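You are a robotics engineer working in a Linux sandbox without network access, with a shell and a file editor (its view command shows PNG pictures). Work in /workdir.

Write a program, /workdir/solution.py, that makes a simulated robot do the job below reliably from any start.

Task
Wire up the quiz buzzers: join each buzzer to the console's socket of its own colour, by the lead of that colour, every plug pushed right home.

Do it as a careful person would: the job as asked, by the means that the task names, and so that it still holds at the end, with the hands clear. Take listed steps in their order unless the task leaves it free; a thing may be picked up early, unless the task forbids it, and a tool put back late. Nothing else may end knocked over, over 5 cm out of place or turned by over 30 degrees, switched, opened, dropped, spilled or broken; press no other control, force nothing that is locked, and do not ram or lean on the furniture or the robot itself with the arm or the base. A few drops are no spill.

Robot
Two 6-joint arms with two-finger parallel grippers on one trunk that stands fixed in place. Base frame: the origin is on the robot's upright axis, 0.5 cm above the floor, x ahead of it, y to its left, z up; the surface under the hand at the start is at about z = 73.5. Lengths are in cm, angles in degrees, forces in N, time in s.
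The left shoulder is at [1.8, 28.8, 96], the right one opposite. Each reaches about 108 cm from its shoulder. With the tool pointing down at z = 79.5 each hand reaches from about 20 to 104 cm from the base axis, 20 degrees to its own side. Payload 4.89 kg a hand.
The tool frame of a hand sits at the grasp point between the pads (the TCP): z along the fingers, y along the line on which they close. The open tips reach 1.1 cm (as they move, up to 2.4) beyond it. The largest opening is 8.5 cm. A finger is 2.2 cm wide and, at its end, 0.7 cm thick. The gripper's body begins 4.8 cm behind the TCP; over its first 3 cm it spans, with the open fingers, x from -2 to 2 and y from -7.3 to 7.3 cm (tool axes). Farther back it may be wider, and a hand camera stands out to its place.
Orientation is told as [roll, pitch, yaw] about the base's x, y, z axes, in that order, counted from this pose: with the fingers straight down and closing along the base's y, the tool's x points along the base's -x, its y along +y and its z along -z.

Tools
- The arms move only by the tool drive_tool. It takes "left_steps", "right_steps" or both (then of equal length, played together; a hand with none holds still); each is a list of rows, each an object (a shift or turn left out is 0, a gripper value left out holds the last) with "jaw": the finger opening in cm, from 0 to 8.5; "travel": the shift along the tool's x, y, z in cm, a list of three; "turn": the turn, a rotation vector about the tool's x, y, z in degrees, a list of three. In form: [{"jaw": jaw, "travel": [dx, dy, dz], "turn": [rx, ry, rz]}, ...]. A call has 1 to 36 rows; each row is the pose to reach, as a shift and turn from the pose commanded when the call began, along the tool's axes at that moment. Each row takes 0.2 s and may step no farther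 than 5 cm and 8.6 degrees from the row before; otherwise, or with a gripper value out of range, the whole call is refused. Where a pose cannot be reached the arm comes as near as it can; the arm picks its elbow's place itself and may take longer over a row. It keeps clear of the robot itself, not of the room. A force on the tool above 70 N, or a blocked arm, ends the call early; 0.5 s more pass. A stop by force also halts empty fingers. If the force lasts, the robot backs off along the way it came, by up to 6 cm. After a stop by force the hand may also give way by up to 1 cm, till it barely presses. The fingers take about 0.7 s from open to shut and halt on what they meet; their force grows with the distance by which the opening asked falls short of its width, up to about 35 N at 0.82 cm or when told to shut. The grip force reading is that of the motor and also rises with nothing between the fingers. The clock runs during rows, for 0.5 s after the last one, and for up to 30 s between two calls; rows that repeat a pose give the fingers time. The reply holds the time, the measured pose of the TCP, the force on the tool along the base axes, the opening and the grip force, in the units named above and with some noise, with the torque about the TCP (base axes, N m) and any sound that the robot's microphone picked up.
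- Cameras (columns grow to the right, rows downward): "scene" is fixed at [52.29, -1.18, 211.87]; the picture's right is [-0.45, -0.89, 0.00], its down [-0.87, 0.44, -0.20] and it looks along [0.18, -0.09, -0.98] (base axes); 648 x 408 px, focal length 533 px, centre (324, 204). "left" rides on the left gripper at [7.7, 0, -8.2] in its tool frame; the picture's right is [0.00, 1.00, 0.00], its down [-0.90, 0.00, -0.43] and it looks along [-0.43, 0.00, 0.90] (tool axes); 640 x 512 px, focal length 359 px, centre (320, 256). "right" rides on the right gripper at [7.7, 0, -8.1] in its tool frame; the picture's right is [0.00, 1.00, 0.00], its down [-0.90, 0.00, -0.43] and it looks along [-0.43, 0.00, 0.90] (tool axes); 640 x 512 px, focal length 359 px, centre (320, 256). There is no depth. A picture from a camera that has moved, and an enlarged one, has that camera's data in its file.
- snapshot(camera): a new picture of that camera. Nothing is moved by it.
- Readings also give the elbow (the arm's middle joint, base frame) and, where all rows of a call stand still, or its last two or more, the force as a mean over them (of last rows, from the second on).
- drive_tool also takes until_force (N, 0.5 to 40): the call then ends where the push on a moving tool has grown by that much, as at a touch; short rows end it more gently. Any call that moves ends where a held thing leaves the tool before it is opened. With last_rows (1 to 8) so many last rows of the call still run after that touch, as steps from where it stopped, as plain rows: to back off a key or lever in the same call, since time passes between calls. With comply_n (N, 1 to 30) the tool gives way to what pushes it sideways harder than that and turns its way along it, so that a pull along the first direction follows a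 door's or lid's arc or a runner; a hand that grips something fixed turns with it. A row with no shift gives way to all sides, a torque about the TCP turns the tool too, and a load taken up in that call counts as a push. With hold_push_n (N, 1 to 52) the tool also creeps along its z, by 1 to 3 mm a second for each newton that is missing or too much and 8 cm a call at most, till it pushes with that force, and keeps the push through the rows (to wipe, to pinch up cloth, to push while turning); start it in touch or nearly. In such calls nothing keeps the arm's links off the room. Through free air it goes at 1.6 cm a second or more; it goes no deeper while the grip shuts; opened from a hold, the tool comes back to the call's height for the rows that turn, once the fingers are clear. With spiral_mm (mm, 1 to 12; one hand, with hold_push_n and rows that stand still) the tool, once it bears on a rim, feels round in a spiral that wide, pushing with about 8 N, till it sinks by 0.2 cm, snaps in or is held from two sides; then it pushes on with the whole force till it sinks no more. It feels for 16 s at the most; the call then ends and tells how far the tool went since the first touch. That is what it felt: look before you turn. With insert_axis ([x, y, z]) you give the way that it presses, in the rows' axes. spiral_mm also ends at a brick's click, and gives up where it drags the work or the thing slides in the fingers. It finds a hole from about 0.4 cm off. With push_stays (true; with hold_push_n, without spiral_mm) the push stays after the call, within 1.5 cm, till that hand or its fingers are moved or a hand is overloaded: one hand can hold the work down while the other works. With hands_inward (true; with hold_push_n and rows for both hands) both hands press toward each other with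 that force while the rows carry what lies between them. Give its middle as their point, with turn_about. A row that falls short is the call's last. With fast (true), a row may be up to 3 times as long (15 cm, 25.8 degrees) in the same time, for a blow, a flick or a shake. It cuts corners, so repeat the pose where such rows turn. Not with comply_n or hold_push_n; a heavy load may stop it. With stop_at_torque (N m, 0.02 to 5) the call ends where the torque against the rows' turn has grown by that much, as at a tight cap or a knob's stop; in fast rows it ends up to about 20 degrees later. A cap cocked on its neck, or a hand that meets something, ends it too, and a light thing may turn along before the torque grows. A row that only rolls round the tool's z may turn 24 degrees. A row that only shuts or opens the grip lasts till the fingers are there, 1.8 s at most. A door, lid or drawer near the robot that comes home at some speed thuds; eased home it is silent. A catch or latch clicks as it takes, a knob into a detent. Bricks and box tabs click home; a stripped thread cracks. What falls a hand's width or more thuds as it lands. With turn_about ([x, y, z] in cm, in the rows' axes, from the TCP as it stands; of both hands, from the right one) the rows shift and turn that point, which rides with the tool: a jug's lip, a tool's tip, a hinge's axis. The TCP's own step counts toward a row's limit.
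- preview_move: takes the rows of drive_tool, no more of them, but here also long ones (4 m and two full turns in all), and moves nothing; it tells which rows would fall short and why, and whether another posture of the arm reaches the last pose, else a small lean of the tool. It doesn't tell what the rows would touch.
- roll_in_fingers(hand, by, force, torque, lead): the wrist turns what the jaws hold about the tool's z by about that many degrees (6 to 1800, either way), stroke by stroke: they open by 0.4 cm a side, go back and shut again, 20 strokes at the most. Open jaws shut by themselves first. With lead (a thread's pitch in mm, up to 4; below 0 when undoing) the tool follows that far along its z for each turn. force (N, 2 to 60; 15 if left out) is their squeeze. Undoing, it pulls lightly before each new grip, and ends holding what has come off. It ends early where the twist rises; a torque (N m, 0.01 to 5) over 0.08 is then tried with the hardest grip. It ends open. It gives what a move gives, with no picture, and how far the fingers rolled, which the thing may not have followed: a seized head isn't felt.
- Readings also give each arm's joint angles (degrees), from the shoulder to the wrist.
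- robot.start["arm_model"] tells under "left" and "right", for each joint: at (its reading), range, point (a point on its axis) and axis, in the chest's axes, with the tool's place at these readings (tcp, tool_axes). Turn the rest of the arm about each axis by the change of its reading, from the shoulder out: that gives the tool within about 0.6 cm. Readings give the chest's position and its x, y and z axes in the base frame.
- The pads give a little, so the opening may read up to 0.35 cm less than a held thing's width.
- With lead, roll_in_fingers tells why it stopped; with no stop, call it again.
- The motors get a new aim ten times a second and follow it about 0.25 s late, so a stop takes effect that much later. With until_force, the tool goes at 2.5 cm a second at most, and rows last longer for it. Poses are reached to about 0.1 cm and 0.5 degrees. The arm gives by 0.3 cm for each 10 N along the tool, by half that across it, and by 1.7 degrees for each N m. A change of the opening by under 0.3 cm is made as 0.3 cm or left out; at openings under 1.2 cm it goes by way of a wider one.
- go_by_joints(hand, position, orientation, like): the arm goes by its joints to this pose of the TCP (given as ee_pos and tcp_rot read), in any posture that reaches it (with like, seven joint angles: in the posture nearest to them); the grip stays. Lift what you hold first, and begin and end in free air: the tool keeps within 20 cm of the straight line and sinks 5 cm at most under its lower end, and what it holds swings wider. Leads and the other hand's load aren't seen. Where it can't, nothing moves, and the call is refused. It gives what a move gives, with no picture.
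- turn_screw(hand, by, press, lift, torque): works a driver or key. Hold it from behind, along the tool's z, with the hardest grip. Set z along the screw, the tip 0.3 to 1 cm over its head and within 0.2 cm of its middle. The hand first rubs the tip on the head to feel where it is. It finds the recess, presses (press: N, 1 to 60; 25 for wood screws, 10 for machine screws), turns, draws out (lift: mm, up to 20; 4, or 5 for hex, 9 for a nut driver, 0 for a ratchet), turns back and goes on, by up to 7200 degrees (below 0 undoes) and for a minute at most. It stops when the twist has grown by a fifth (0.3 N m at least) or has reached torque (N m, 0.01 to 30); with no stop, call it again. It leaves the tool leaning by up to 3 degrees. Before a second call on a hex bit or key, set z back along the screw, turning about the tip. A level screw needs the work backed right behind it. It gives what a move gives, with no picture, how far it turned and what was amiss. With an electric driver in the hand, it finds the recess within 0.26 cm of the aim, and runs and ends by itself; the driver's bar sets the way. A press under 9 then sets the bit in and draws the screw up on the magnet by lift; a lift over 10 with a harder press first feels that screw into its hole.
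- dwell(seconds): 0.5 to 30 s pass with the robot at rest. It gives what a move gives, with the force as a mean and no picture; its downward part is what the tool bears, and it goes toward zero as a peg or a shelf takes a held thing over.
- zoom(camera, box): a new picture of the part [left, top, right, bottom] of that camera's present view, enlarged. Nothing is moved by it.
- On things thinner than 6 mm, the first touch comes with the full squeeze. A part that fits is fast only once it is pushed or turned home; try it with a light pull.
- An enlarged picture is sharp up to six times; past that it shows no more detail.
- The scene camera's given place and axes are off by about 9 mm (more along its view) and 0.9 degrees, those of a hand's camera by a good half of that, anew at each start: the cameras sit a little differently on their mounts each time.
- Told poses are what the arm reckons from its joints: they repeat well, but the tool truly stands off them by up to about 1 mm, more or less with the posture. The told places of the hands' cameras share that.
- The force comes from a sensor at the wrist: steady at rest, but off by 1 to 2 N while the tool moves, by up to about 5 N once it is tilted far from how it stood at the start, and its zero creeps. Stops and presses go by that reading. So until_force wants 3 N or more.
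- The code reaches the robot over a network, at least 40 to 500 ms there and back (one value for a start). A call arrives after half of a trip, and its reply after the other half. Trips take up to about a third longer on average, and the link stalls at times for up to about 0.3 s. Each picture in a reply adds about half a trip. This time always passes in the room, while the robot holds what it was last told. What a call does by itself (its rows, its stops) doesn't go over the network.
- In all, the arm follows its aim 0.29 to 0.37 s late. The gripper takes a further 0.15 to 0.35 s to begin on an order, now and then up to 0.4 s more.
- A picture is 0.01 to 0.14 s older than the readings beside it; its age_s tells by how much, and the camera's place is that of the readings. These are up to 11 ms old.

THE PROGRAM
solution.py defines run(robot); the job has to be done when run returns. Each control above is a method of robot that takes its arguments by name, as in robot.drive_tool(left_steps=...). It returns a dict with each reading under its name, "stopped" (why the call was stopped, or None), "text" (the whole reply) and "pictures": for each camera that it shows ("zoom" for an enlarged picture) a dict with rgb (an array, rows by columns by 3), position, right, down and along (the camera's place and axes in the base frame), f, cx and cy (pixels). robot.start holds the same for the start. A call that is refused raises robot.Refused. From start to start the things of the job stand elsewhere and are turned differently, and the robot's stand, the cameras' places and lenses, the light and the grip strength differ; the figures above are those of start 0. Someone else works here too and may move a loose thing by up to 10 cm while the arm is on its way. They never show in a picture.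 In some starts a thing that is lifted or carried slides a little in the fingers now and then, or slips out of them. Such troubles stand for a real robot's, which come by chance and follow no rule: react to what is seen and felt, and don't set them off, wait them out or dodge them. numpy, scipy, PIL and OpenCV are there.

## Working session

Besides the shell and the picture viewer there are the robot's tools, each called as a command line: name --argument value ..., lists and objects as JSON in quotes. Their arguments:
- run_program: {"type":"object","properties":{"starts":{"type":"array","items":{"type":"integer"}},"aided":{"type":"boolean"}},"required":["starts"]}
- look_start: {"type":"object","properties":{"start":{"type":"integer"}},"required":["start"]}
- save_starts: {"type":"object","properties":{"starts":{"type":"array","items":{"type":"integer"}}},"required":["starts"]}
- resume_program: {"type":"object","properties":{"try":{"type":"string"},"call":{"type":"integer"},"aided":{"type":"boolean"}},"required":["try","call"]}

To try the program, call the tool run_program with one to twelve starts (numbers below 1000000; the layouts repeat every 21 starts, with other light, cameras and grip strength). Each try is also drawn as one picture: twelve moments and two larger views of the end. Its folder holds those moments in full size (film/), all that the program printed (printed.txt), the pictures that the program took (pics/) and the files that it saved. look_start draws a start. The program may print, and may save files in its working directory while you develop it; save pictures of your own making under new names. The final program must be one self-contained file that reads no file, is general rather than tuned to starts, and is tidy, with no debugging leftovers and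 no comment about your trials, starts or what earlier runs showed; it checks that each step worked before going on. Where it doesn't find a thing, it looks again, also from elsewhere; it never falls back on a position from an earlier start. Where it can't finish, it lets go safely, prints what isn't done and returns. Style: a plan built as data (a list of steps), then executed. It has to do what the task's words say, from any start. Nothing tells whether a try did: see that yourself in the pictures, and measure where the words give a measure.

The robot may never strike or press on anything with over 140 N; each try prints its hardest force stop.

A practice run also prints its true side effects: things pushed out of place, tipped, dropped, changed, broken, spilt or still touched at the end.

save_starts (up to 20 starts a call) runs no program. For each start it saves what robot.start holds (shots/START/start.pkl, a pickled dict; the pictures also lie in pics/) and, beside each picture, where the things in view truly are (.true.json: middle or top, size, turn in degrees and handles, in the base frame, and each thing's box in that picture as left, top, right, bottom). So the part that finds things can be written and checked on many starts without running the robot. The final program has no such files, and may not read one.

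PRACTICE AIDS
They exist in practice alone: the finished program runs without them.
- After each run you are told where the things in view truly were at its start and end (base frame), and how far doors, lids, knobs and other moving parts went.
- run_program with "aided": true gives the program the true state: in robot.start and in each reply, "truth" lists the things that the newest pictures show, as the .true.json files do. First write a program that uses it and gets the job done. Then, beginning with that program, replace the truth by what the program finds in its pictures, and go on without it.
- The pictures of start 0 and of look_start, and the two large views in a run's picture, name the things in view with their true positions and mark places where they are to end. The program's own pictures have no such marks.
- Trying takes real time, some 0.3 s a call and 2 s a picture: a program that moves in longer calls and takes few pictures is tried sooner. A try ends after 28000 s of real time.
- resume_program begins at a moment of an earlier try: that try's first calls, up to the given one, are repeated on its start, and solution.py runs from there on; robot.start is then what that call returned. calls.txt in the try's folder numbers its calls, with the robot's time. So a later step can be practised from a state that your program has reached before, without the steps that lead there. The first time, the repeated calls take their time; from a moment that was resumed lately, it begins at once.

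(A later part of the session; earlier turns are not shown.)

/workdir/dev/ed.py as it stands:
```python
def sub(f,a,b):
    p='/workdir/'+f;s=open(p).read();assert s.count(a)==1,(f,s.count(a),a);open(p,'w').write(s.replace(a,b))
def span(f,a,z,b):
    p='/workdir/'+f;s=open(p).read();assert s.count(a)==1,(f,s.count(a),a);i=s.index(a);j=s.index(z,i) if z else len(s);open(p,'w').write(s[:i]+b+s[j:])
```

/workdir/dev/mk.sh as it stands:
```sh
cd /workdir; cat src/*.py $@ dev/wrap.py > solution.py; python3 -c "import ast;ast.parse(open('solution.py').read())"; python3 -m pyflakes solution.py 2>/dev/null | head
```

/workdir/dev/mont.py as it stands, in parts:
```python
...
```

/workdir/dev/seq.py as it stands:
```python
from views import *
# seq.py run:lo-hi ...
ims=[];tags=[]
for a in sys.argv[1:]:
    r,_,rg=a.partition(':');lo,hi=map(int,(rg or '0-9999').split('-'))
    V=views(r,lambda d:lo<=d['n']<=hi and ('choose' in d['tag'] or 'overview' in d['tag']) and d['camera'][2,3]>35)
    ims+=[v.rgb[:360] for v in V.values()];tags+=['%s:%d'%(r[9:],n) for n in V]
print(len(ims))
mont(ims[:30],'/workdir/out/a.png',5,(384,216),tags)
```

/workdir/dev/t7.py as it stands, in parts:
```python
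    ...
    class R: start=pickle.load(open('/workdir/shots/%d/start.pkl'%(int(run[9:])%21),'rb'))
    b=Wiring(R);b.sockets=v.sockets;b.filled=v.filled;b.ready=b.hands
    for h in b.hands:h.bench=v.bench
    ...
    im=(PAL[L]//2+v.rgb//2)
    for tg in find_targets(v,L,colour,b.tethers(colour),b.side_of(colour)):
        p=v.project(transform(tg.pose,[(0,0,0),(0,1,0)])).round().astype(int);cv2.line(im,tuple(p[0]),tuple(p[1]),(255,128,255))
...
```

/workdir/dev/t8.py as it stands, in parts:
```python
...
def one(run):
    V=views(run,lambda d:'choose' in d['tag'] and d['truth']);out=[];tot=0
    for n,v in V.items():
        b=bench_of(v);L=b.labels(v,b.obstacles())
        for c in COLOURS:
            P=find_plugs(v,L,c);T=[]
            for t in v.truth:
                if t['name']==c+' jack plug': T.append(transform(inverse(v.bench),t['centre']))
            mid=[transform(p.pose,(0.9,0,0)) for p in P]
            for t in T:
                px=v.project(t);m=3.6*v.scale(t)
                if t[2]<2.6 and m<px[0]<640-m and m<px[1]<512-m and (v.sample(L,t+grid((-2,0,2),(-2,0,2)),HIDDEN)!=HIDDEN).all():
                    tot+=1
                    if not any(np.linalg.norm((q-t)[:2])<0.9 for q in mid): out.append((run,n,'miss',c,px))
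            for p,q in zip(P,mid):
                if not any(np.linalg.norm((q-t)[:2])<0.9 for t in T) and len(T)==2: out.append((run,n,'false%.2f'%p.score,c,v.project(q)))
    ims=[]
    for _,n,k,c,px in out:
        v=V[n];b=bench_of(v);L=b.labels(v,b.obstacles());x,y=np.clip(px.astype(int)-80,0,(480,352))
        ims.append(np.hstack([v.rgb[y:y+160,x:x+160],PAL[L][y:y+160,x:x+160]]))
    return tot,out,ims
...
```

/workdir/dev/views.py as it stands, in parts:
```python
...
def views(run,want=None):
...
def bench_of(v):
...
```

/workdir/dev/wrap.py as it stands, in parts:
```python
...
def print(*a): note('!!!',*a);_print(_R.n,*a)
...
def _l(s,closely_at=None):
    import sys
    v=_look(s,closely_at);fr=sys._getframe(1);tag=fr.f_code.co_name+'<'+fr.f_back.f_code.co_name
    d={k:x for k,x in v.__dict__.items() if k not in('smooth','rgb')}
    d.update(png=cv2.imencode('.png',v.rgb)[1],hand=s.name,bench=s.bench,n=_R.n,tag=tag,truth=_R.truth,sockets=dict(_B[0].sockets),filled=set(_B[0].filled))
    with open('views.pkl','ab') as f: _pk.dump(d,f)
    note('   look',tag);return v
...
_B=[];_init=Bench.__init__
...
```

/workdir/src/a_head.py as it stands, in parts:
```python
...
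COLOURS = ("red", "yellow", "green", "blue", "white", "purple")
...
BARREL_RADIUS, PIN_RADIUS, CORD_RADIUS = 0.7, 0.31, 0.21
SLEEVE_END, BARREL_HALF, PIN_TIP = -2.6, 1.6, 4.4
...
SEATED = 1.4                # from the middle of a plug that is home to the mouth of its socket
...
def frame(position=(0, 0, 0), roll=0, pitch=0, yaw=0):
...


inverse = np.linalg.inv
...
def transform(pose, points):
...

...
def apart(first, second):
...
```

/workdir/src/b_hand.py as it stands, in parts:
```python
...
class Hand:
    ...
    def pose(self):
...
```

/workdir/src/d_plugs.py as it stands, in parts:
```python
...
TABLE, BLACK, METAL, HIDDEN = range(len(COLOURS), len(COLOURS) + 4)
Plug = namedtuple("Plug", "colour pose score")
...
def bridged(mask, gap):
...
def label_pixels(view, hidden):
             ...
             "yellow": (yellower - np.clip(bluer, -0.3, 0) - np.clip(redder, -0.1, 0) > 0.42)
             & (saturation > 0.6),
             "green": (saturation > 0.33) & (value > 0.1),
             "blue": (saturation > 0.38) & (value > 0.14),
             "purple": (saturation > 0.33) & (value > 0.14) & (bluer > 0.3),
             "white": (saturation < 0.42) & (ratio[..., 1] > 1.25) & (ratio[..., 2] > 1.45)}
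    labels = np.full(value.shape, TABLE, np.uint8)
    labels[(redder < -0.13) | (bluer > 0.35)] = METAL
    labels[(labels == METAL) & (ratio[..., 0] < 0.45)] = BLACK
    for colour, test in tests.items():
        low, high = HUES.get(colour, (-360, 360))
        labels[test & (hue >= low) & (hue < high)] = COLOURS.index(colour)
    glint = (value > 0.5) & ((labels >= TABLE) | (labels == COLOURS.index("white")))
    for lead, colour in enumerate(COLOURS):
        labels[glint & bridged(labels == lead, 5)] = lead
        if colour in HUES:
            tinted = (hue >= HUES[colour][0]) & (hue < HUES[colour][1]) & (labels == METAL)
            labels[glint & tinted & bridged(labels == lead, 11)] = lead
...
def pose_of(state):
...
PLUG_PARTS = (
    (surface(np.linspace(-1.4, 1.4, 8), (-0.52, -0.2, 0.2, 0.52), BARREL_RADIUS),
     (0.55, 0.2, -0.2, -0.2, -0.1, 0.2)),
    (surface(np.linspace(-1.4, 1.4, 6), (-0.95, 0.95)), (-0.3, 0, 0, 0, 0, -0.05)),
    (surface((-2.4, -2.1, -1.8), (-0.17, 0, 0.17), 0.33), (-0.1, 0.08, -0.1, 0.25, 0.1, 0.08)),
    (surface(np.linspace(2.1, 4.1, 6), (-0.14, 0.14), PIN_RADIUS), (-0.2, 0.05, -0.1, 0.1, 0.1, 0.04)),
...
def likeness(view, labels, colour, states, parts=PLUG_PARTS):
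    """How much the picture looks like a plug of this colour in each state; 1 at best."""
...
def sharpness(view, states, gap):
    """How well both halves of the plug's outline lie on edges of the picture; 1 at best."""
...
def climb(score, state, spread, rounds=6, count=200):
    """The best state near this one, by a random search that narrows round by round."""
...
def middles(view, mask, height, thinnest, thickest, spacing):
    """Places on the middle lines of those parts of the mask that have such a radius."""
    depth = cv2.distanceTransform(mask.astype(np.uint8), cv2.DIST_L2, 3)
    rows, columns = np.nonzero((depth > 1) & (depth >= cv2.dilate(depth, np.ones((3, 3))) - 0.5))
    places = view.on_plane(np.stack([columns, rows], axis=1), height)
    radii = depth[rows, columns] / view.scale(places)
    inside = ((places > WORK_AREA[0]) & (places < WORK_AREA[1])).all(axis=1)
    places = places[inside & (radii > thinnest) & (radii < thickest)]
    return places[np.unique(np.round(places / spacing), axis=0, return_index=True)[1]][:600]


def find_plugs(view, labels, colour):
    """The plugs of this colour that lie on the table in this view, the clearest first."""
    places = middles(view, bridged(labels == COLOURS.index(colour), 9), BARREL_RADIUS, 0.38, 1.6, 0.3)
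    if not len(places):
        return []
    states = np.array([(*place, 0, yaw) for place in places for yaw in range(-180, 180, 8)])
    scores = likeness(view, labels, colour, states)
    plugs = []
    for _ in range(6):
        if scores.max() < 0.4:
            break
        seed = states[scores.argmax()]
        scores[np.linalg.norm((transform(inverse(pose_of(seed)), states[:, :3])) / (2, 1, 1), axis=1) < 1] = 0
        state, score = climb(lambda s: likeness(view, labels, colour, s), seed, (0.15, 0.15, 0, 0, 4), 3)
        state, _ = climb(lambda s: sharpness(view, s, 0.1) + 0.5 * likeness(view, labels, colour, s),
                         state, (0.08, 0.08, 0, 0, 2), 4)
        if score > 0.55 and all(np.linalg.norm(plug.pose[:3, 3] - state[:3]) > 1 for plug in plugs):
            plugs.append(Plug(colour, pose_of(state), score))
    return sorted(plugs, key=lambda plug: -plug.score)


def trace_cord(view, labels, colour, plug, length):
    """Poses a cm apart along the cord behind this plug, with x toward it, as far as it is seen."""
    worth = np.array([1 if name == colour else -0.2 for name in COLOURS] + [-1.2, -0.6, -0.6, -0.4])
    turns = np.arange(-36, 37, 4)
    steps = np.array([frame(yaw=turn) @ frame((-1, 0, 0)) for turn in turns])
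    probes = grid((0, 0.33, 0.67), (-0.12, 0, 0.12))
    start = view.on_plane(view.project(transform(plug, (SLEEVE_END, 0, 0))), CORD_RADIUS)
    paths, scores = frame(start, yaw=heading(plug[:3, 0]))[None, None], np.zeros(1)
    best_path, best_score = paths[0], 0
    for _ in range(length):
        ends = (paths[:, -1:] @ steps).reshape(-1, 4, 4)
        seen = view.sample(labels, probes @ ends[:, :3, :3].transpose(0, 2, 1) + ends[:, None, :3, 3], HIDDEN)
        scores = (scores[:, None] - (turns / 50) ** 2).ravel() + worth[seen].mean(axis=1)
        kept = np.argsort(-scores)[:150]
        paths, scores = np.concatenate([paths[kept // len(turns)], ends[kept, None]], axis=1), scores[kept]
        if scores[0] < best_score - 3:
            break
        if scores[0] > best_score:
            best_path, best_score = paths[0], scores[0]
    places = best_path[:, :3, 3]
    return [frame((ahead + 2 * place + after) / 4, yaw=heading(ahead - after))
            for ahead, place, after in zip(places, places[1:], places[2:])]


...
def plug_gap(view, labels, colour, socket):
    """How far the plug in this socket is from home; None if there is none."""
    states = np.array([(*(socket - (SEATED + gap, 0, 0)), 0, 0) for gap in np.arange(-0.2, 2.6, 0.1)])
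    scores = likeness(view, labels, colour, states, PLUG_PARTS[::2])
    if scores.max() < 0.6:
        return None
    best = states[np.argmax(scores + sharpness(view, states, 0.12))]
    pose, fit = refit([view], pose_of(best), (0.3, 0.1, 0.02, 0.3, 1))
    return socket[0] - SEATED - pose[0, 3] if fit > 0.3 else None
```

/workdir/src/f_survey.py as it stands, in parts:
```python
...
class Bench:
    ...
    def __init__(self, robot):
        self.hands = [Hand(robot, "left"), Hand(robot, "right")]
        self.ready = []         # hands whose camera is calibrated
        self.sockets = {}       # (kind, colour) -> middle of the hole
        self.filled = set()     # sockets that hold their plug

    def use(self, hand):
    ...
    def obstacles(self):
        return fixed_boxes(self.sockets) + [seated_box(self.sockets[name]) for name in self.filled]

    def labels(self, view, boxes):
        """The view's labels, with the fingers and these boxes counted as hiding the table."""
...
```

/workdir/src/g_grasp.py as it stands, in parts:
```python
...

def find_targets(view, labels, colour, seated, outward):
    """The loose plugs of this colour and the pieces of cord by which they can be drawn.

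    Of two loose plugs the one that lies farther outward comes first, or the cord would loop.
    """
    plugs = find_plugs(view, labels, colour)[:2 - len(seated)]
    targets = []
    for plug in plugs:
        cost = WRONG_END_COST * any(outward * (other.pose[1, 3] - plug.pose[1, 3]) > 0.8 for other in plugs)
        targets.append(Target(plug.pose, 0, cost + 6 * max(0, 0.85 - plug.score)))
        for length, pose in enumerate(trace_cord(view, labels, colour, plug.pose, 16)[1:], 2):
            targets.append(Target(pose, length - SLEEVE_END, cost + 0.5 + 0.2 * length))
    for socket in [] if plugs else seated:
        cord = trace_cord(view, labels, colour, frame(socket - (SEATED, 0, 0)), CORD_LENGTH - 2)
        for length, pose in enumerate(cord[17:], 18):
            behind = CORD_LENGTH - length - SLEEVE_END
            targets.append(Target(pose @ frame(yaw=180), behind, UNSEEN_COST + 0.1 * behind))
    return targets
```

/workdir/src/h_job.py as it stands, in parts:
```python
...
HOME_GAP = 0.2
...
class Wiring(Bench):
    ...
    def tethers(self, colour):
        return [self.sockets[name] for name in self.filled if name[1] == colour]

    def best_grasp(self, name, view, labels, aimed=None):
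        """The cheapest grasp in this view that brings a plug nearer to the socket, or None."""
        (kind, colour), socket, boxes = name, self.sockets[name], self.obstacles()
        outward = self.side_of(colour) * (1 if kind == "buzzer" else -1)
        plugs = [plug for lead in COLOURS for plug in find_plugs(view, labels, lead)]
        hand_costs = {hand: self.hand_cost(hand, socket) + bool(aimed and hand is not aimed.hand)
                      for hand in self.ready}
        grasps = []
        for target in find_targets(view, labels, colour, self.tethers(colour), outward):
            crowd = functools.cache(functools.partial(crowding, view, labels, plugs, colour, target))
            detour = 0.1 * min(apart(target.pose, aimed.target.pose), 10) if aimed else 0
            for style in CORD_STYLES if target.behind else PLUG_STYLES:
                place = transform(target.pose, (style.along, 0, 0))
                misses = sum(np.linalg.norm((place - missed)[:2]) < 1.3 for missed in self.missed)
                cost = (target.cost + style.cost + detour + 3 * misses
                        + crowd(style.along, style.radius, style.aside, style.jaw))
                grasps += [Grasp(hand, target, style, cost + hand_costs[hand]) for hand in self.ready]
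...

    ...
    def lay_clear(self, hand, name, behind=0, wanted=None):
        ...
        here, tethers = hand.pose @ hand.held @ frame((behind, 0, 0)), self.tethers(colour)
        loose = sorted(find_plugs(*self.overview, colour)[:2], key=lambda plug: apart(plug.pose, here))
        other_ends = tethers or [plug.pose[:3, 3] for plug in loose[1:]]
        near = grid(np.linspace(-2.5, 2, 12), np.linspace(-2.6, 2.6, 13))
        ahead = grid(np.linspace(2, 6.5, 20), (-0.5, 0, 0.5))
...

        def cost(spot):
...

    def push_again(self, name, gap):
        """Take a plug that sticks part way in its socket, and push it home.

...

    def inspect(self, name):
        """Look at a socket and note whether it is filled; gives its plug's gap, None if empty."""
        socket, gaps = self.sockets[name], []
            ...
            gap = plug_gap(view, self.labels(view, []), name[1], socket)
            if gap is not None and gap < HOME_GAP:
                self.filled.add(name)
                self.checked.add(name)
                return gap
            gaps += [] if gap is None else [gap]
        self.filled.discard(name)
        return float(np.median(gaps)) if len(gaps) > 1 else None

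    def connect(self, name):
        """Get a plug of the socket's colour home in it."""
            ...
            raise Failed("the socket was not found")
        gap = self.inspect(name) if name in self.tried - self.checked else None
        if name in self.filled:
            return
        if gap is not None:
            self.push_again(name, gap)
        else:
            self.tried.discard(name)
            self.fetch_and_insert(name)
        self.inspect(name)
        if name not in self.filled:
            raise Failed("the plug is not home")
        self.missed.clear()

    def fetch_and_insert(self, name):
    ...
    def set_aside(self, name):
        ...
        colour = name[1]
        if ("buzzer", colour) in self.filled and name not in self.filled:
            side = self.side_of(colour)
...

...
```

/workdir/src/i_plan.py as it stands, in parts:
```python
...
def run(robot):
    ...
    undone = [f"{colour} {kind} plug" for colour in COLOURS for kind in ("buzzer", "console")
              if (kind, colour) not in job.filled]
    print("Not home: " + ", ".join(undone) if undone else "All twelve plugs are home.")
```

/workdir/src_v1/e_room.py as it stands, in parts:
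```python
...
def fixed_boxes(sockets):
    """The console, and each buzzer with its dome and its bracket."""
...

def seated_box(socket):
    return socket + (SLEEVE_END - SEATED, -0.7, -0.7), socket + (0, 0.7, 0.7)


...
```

View /workdir/out/a.png

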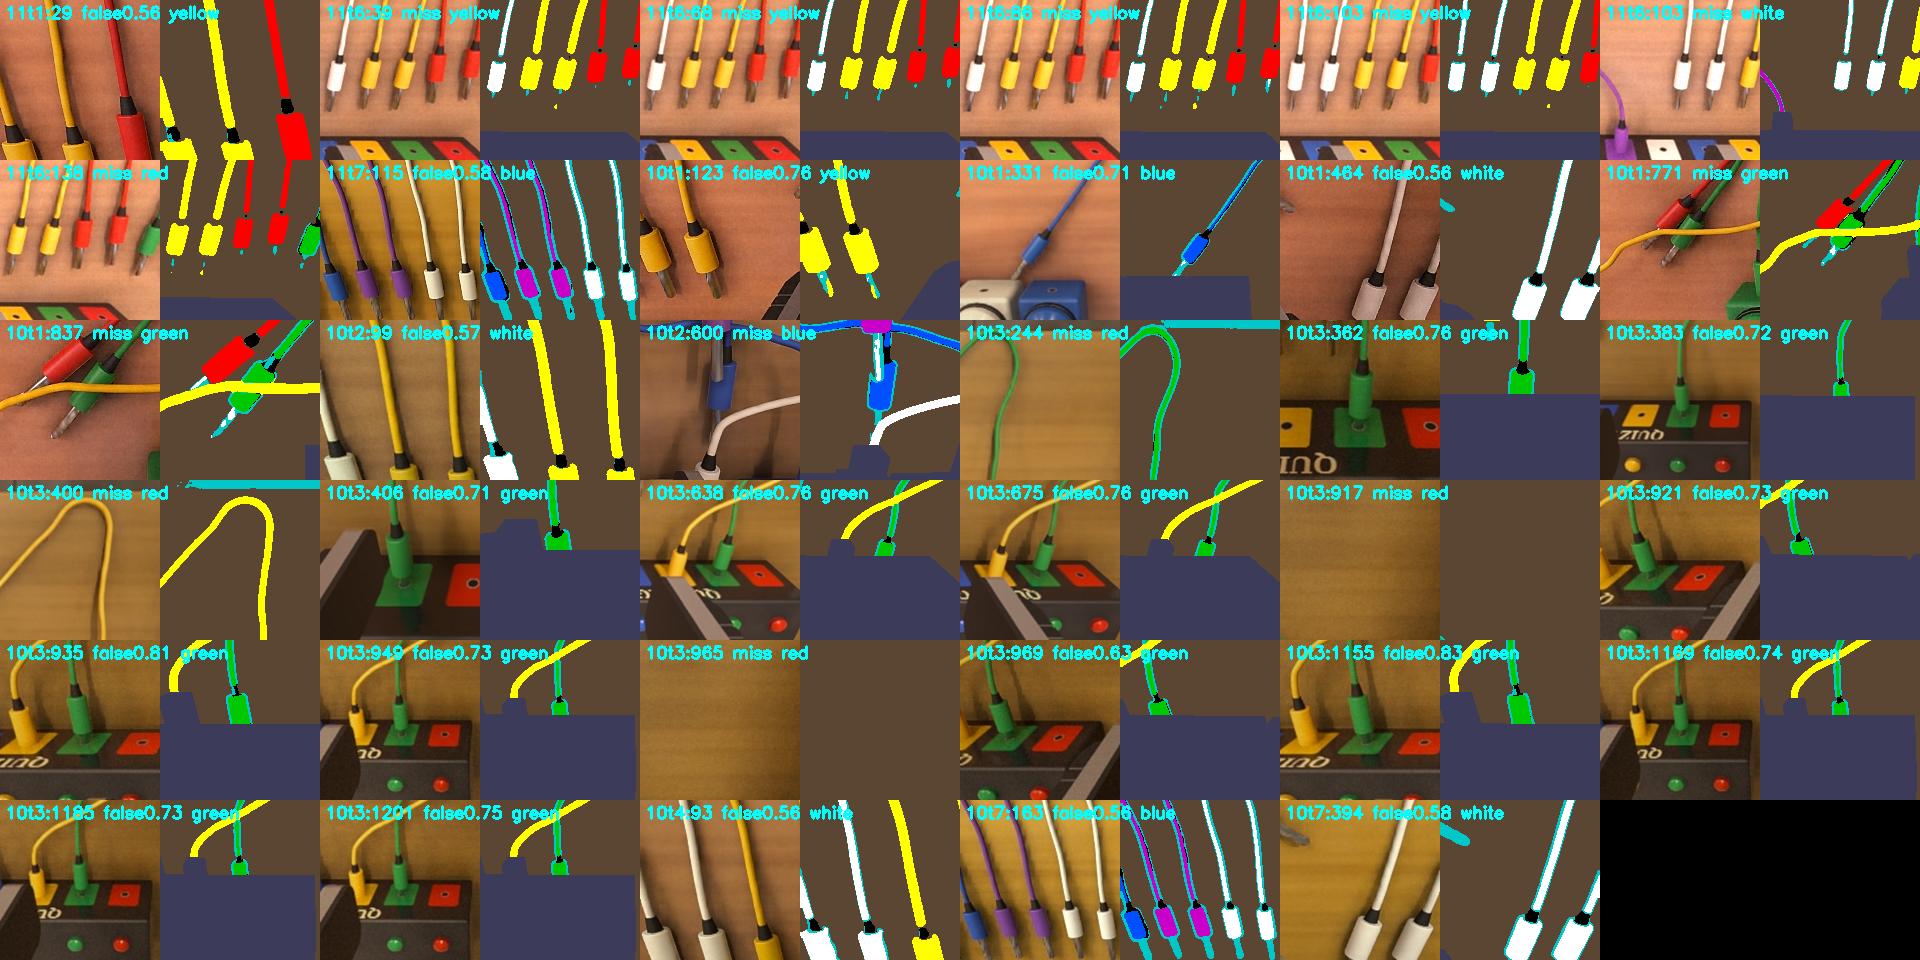

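```bash
cd /workdir/dev; python3 - <<'E'
from ed import *
sub('src/d_plugs.py','''    labels[(labels == METAL) & (ratio[..., 0] < 0.45)] = BLACK
''','''    labels[ratio[..., 0] < np.where(labels == METAL, 0.45, 0.42)] = BLACK
''')
sub('src/d_plugs.py','''        if score > 0.55 and all(np.linalg.norm(plug.pose[:3, 3] - state[:3]) > 1 for plug in plugs):
''','''        if (score > 0.55 and likeness(view, labels, colour, state[None], PLUG_PARTS[:1])[0] > 0.3
                and all(apart(plug.pose, pose_of(state)) > 1 for plug in plugs)):
''')
E
time python3 t8.py 011_start{0,1,2,3,4,5,6,7} 010_start{0,1,2,4,7}
```

```text
1863 Counter({'fals': 14, 'miss': 8})
real	0m45.587s
user	1m15.635s
sys	0m3.258s
```

View /workdir/out/a.png

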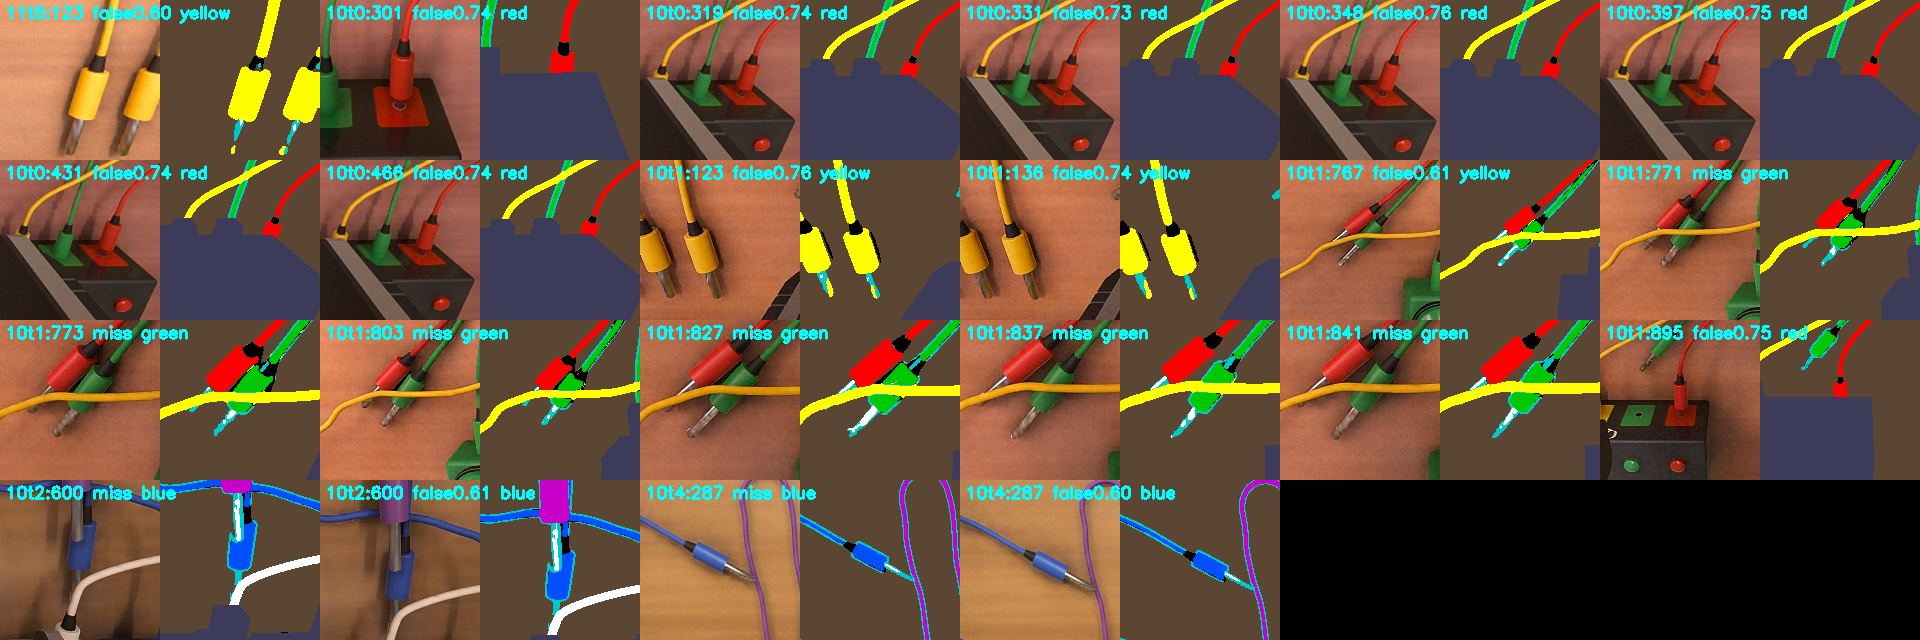

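```bash
cd /workdir/dev; python3 - <<'E'
from ed import *
sub('src/d_plugs.py','''    states = np.array([(*place, 0, yaw) for place in places for yaw in range(-180, 180, 8)])
''','''    ways = np.array([(*frame(yaw=yaw)[:3, 0] * ahead, 0, yaw)
                     for yaw in range(-180, 180, 8) for ahead in (-0.6, 0, 0.6)])
    states = (np.pad(places, ((0, 0), (0, 2)))[:, None] + ways).reshape(-1, 5)
''')
sub('src/d_plugs.py','[1]][:600]','[1]][:240]')
E
time python3 t8.py 011_start{0,1,2,3,4,5,6,7} 010_start{0,1,2,4,7}; python3 - <<'E'
from views import *
m=[]
for r in ('010_start1','011_start6','010_start2'):
    V=views(r,lambda d:'choose' in d['tag'])
    for n,v in V.items():
        b=bench_of(v);L=b.labels(v,b.obstacles())
        m+=[len(middles(v,bridged(L==i,9),BARREL_RADIUS,.38,1.6,.3)) for i in range(6)]
print(np.percentile(m,[50,90,99,100]))
E
```

```text
1863 Counter({'fals': 25, 'miss': 1})
[10. 24. 82. 93.]
real	0m52.991s
user	1m30.214s
sys	0m2.314s
```

View /workdir/out/a.png

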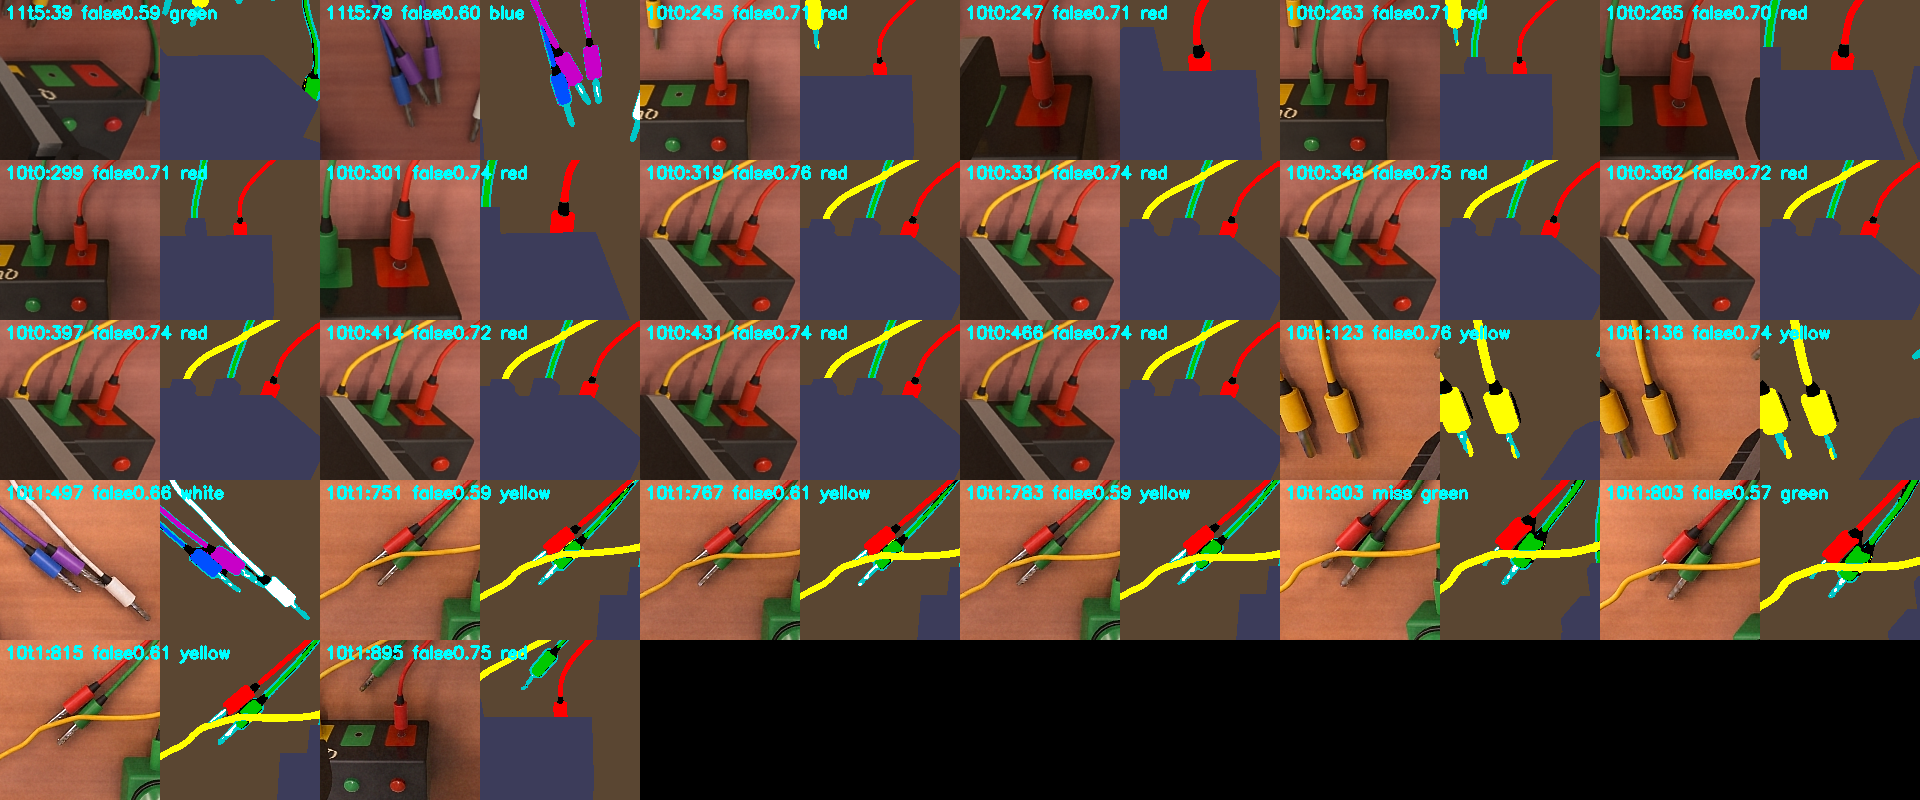

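```bash
cd /workdir/dev; python3 - <<'E'
from ed import *
span('src/d_plugs.py','def find_plugs(','def trace_cord','''def plug_guesses(view, labels, colour):
    """What looks like a plug of this colour that lies on the table."""
    places = middles(view, bridged(labels == COLOURS.index(colour), 9), BARREL_RADIUS, 0.38, 1.6, 0.3)
    if not len(places):
        return
    ways = np.array([(*frame(yaw=yaw)[:3, 0] * ahead, 0, yaw)
                     for yaw in range(-180, 180, 8) for ahead in (-0.6, 0, 0.6)])
    states = (np.pad(places, ((0, 0), (0, 2)))[:, None] + ways).reshape(-1, 5)
    like = functools.partial(likeness, view, labels, colour)
    scores = like(states)
    for _ in range(6):
        if scores.max() < 0.4:
            break
        seed = states[scores.argmax()]
        scores[np.linalg.norm(transform(inverse(pose_of(seed)), states[:, :3]) / (2, 1, 1), axis=1) < 1] = 0
        state, score = climb(like, seed, (0.15, 0.15, 0, 0, 4), 3)
        state, _ = climb(lambda s: sharpness(view, s, 0.1) + 0.5 * like(s), state, (0.08, 0.08, 0, 0, 2), 4)
        if score > 0.55 and like(state[None], PLUG_PARTS[:1])[0] > 0.3:
            yield Plug(colour, pose_of(state), score)


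def find_plugs(view, labels):
    """The plugs that lie on the table in this view, the clearest first."""
    guesses = [plug for colour in COLOURS for plug in plug_guesses(view, labels, colour)]
    plugs = []
    for plug in sorted(guesses, key=lambda plug: -plug.score):
        if all(apart(plug.pose, other.pose) > 1.1 for other in plugs):
            plugs.append(plug)
    return plugs


''')
sub('src/g_grasp.py','def find_targets(view, labels, colour, seated, outward):','def find_targets(view, labels, plugs, colour, seated, outward):')
sub('src/g_grasp.py','''    plugs = find_plugs(view, labels, colour)[:2 - len(seated)]
''','''    plugs = [plug for plug in plugs if plug.colour == colour][:2 - len(seated)]
''')
sub('src/h_job.py','''        plugs = [plug for lead in COLOURS for plug in find_plugs(view, labels, lead)]
''','''        plugs = find_plugs(view, labels)
''')
sub('src/h_job.py','find_targets(view, labels, colour,','find_targets(view, labels, plugs, colour,')
sub('src/h_job.py','''        loose = sorted(find_plugs(*self.overview, colour)[:2], key=lambda plug: apart(plug.pose, here))
        other_ends = tethers or [plug.pose[:3, 3] for plug in loose[1:]]
''','''        loose = [plug.pose for plug in find_plugs(*self.overview) if plug.colour == colour][:2]
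        other_ends = tethers or [pose[:3, 3] for pose in sorted(loose, key=lambda pose: apart(pose, here))[1:]]
''')
sub('src/h_job.py','for name in self.filled if name[1] == colour]','for name in self.gaps if name[1] == colour]')
sub('src/h_job.py','''            if gap is not None and gap < HOME_GAP:
                self.filled.add(name)
                self.checked.add(name)
                return gap
            gaps += [] if gap is None else [gap]
        self.filled.discard(name)
        return float(np.median(gaps)) if len(gaps) > 1 else None
''','''            if gap is not None and gap < HOME_GAP:
                self.gaps[name] = gap
                self.checked.add(name)
                return
            gaps += [] if gap is None else [gap]
        self.gaps.pop(name, None)
        if len(gaps) > 1:
            self.gaps[name] = float(np.median(gaps))
''')
sub('src/h_job.py','''"""Look at a socket and note whether it is filled; gives its plug's gap, None if empty."""''','''"""Look at a socket and note whether it holds a plug, and how far that is from home."""''')
sub('src/h_job.py','''        gap = self.inspect(name) if name in self.tried - self.checked else None
        if name in self.filled:
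            return
        if gap is not None:
            self.push_again(name, gap)
        else:
            self.tried.discard(name)
            self.fetch_and_insert(name)
        self.inspect(name)
        if name not in self.filled:
''','''        if name in self.tried - self.checked:
            self.inspect(name)
        if self.is_home(name):
            return
        if name in self.gaps:
            self.push_again(name)
        else:
            self.tried.discard(name)
            self.fetch_and_insert(name)
        self.inspect(name)
        if not self.is_home(name):
''')
sub('src/h_job.py','def push_again(self, name, gap):','def push_again(self, name):')
sub('src/h_job.py','(SEATED + gap, 0, 0)), 0, 0)','(SEATED + self.gaps[name], 0, 0)), 0, 0)')
sub('src/h_job.py','''if ("buzzer", colour) in self.filled and name not in self.filled:''','''if ("buzzer", colour) in self.gaps and name not in self.gaps:''')
sub('src/f_survey.py','''        self.filled = set()     # sockets that hold their plug
''','''        self.gaps = {}          # for each socket with a plug in it: how far that is from home

    def is_home(self, name):
        return self.gaps.get(name, np.inf) < HOME_GAP
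''')
sub('src/f_survey.py','''        return fixed_boxes(self.sockets) + [seated_box(self.sockets[name]) for name in self.filled]''','''        seated = [seated_box(self.sockets[name], gap) for name, gap in self.gaps.items()]
        return fixed_boxes(self.sockets) + seated''')
sub('src/e_room.py','''def seated_box(socket):
    return socket + (SLEEVE_END - SEATED, -0.7, -0.7), socket + (0, 0.7, 0.7)''','''def seated_box(socket, gap):
    return socket + (SLEEVE_END - SEATED - gap, -0.7, -0.7), socket + (0, 0.7, 0.7)''')
sub('src/i_plan.py','if (kind, colour) not in job.filled]','if not job.is_home((kind, colour))]')
sub('dev/wrap.py','filled=set(_B[0].filled)','filled=dict(_B[0].gaps)')
sub('dev/views.py','b.filled=v.filled','b.gaps=v.filled if isinstance(v.filled,dict) else dict.fromkeys(v.filled,0)')
sub('dev/t7.py','b.filled=v.filled','b.gaps=bench_of(v).gaps')
sub('dev/t7.py','find_targets(v,L,colour','find_targets(v,L,find_plugs(v,L),colour')
sub('dev/t8.py',"        for c in COLOURS:\n            P=find_plugs(v,L,c)","        A=find_plugs(v,L)\n        for c in COLOURS:\n            P=[p for p in A if p.colour==c]")
E
grep -n filled ../src/*.py; python3 t8.py 011_start{0,1,2,3,4,5,6,7} 010_start{1,2,4,7}; sh log.sh 011_start1 128 160 200 | grep -v " look "; python3 seq.py 011_start5
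```

```text
../src/c_sockets.py:30:        filled = cv2.morphologyEx(plane, cv2.MORPH_CLOSE, np.ones((19, 19), np.uint8))
../src/c_sockets.py:31:        dark = (plane < level * filled) & (filled - plane > 10)
../src/h_job.py:17:        self.checked = set()    # sockets seen filled since a lead was last handled
../src/i_plan.py:10:    then the console's sockets are filled from the outside in.  At the end all sockets are gone
1751 Counter({'fals': 5, 'miss': 1})
128 l 5 [-7.74 8.55 12.86] [-0.2 -0. -0.3] F [-0.7 0.8 0.9] w 8.51 
129 best_grasp (console, yellow) left [-14.49 8.43 0.7 0. -50.51] behind 0.0 tc 0.0 (True, -0.7, 0.7, 0, 2.2, 18, 0, 0) cost 3.7
130 l 10 [-16.48 10.77 7.98] [0. -18. -50.4] F [-1. 0.4 0.1] w 2.16 
131 best_fit [-0.01 -0.07 0.07 4.64 -0.3 ] 0.72
132 l 11 {until: 4} [-15.32 9.38 2.96] [-0. -13.4 -51. ] F [0. -0.3 -0.3] w 2.2 
133 l 1 [-15.32 9.39 2.97] [-0. -13.4 -51. ] F [-0.2 -0.3 -0.3] w 1.41 
134 l 16 {until: 7} [-7.6 2.39 5.25] [0.1 -18. 0.2] F [-0.3 -0. -0.6] w 1.41 
135 best_fit [0.01 -0.04 0.05 -2.39 -1.62] 0.75
135 aim (console, yellow) [0. -0.01 0.02] [-6.16 2.36 3.21 -2.34 -1.42] bite 1.45
136 l 16 {until: 7} [-4.44 2.38 5.31] [0. -15.3 1.3] F [-0.8 0.6 -0.8] w 1.41 stopped in row 16 : FORCE
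137 l 24 {until: 40} [-1.61 2.31 6.09] [0.1 -15.4 1.7] F [-8.5 0.5 12.1] w 0.0 
138 l 1 [-1.61 2.32 6.09] [0. -15.5 1.8] F [-7.5 -0.2 12. ] w 0.0 
139 l 1 [-1.62 2.31 5.98] [0. -15.5 1.8] F [-2.3 0.3 -1.4] w 1.28 
140 l 2 {until: 7} [-3.46 2.32 11.81] [0. -15.5 1.8] F [-0.4 -0. -1. ] w 1.28 
141 l 1 {until: 7} [-1.4 2.6 14.57] [0.1 -15.1 -0.3] F [-1. 0. -1.5] w 8.51 
142 plug_gap yellow [0. 2.4 3.2] 1.0671642692894685
143 l 4 {until: 7} [-3.79 2.27 13.47] [0. -18. 25.3] F [-0.2 0. -0.4] w 8.51 
144 plug_gap yellow [0. 2.4 3.2] 1.0911349587783539
145 l 8 {until: 7} [-3.58 2.83 13.55] [0. -18. -25.] F [-0.2 -0.1 -1.6] w 8.51 
146 plug_gap yellow [0. 2.4 3.2] 1.1985664147365251
146 !!! connect console yellow - the plug is not home
146 === connect (console, yellow)
147 l 4 {until: 7} [-1.45 2.64 14.49] [-0.2 -15.1 -0.2] F [-0.8 0.3 -0.8] w 8.51 
148 plug_gap yellow [0. 2.4 3.2] 1.060857445387204
149 l 4 {until: 7} [-3.75 2.29 13.54] [0.4 -18.2 25. ] F [-0.2 -0.3 -0.9] w 8.51 
150 plug_gap yellow [0. 2.4 3.2] 1.1101426498481084
151 l 8 {until: 7} [-3.62 2.85 13.5 ] [-0.3 -17.9 -24.9] F [-1.5 -0.4 -0.5] w 8.51 
152 plug_gap yellow [0. 2.4 3.2] 1.1453754398999503
153 l 5 {until: 7} [-4.97 2.42 9.71] [0.1 -18.3 -0.1] F [-0.7 -0.3 -0.7] w 2.16 
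154 l 11 {until: 4} [-3.41 2.42 4.93] [-0.3 -17.9 -0. ] F [-0.8 0.1 -0.9] w 2.16 
155 l 1 [-3.43 2.41 4.93] [-0.3 -17.9 0.5] F [-0.5 0.3 -0.7] w 1.43 
156 l 12 {hold_: 52} [-1.55 2.38 4.94] [0.2 -15.2 -0.1] F [-53.1 7. 6. ] w 1.41 heard: snap
157 l 4 [-1.59 2.38 4.9 ] [0.1 -16.2 -0.1] F [-23.9 2.6 3.4] w 1.41 
158 l 1 [-1.6 2.39 4.9 ] [0.1 -16.2 -0.2] F [-0.5 0.4 -0.4] w 2.2 
159 l 2 {until: 7} [-3.32 2.36 12.45] [-0.1 -17.7 0.4] F [0. 0.2 -1.5] w 2.2 
160 l 1 {until: 7} [-1.43 2.67 14.51] [-0.2 -15.1 -0. ] F [-1.3 -0.4 -1.3] w 8.51 
11
```

View /workdir/out/a.png

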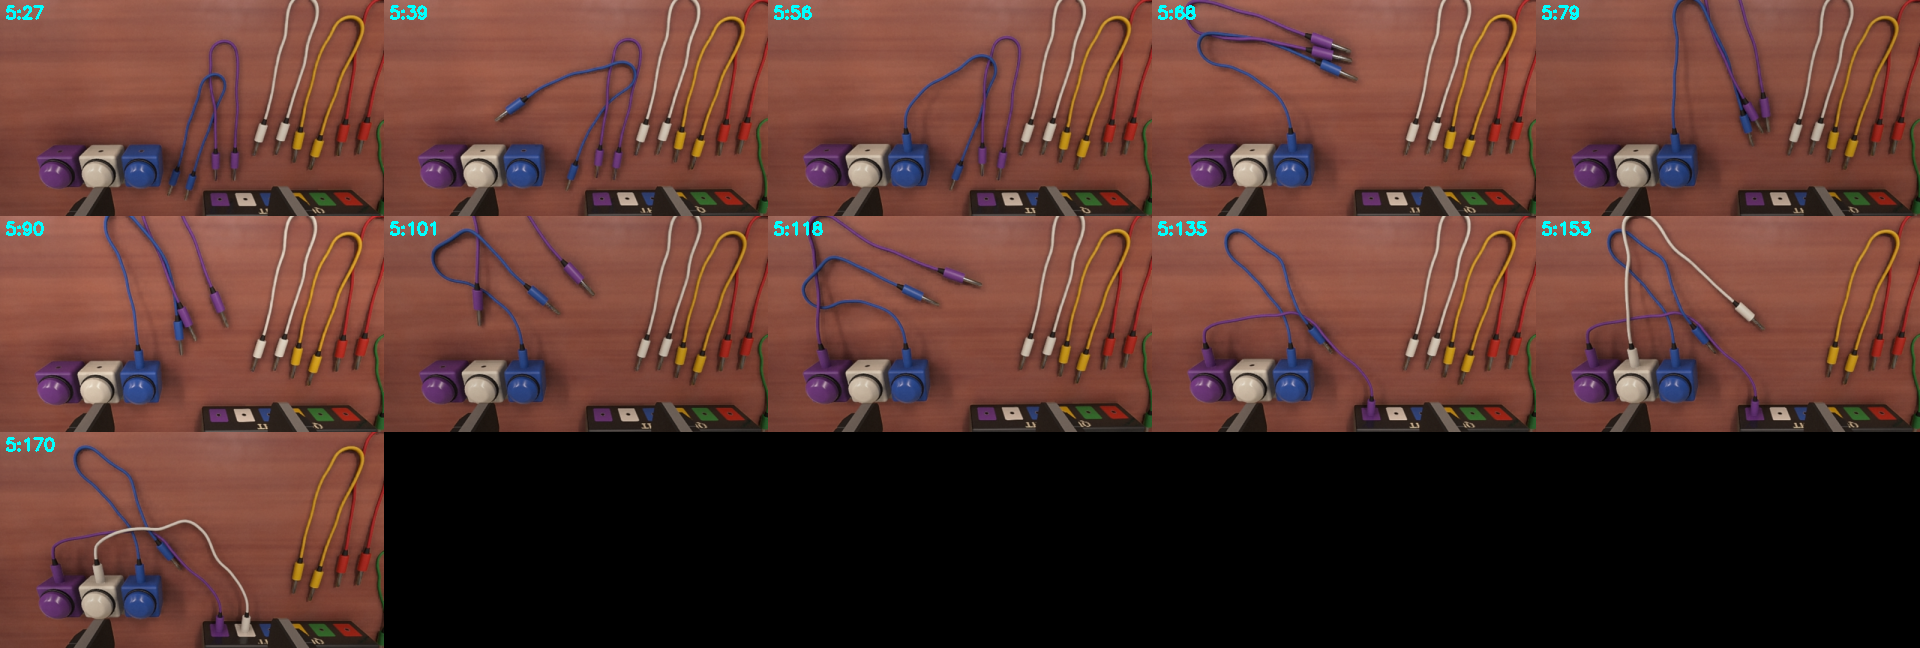

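```bash
cd /workdir/dev; python3 seq.py 011_start1 011_start4 011_start7; cp ../out/a.png ../out/b.png; python3 seq.py 011_start0 011_start2 011_start6
```

```text
23
23
```

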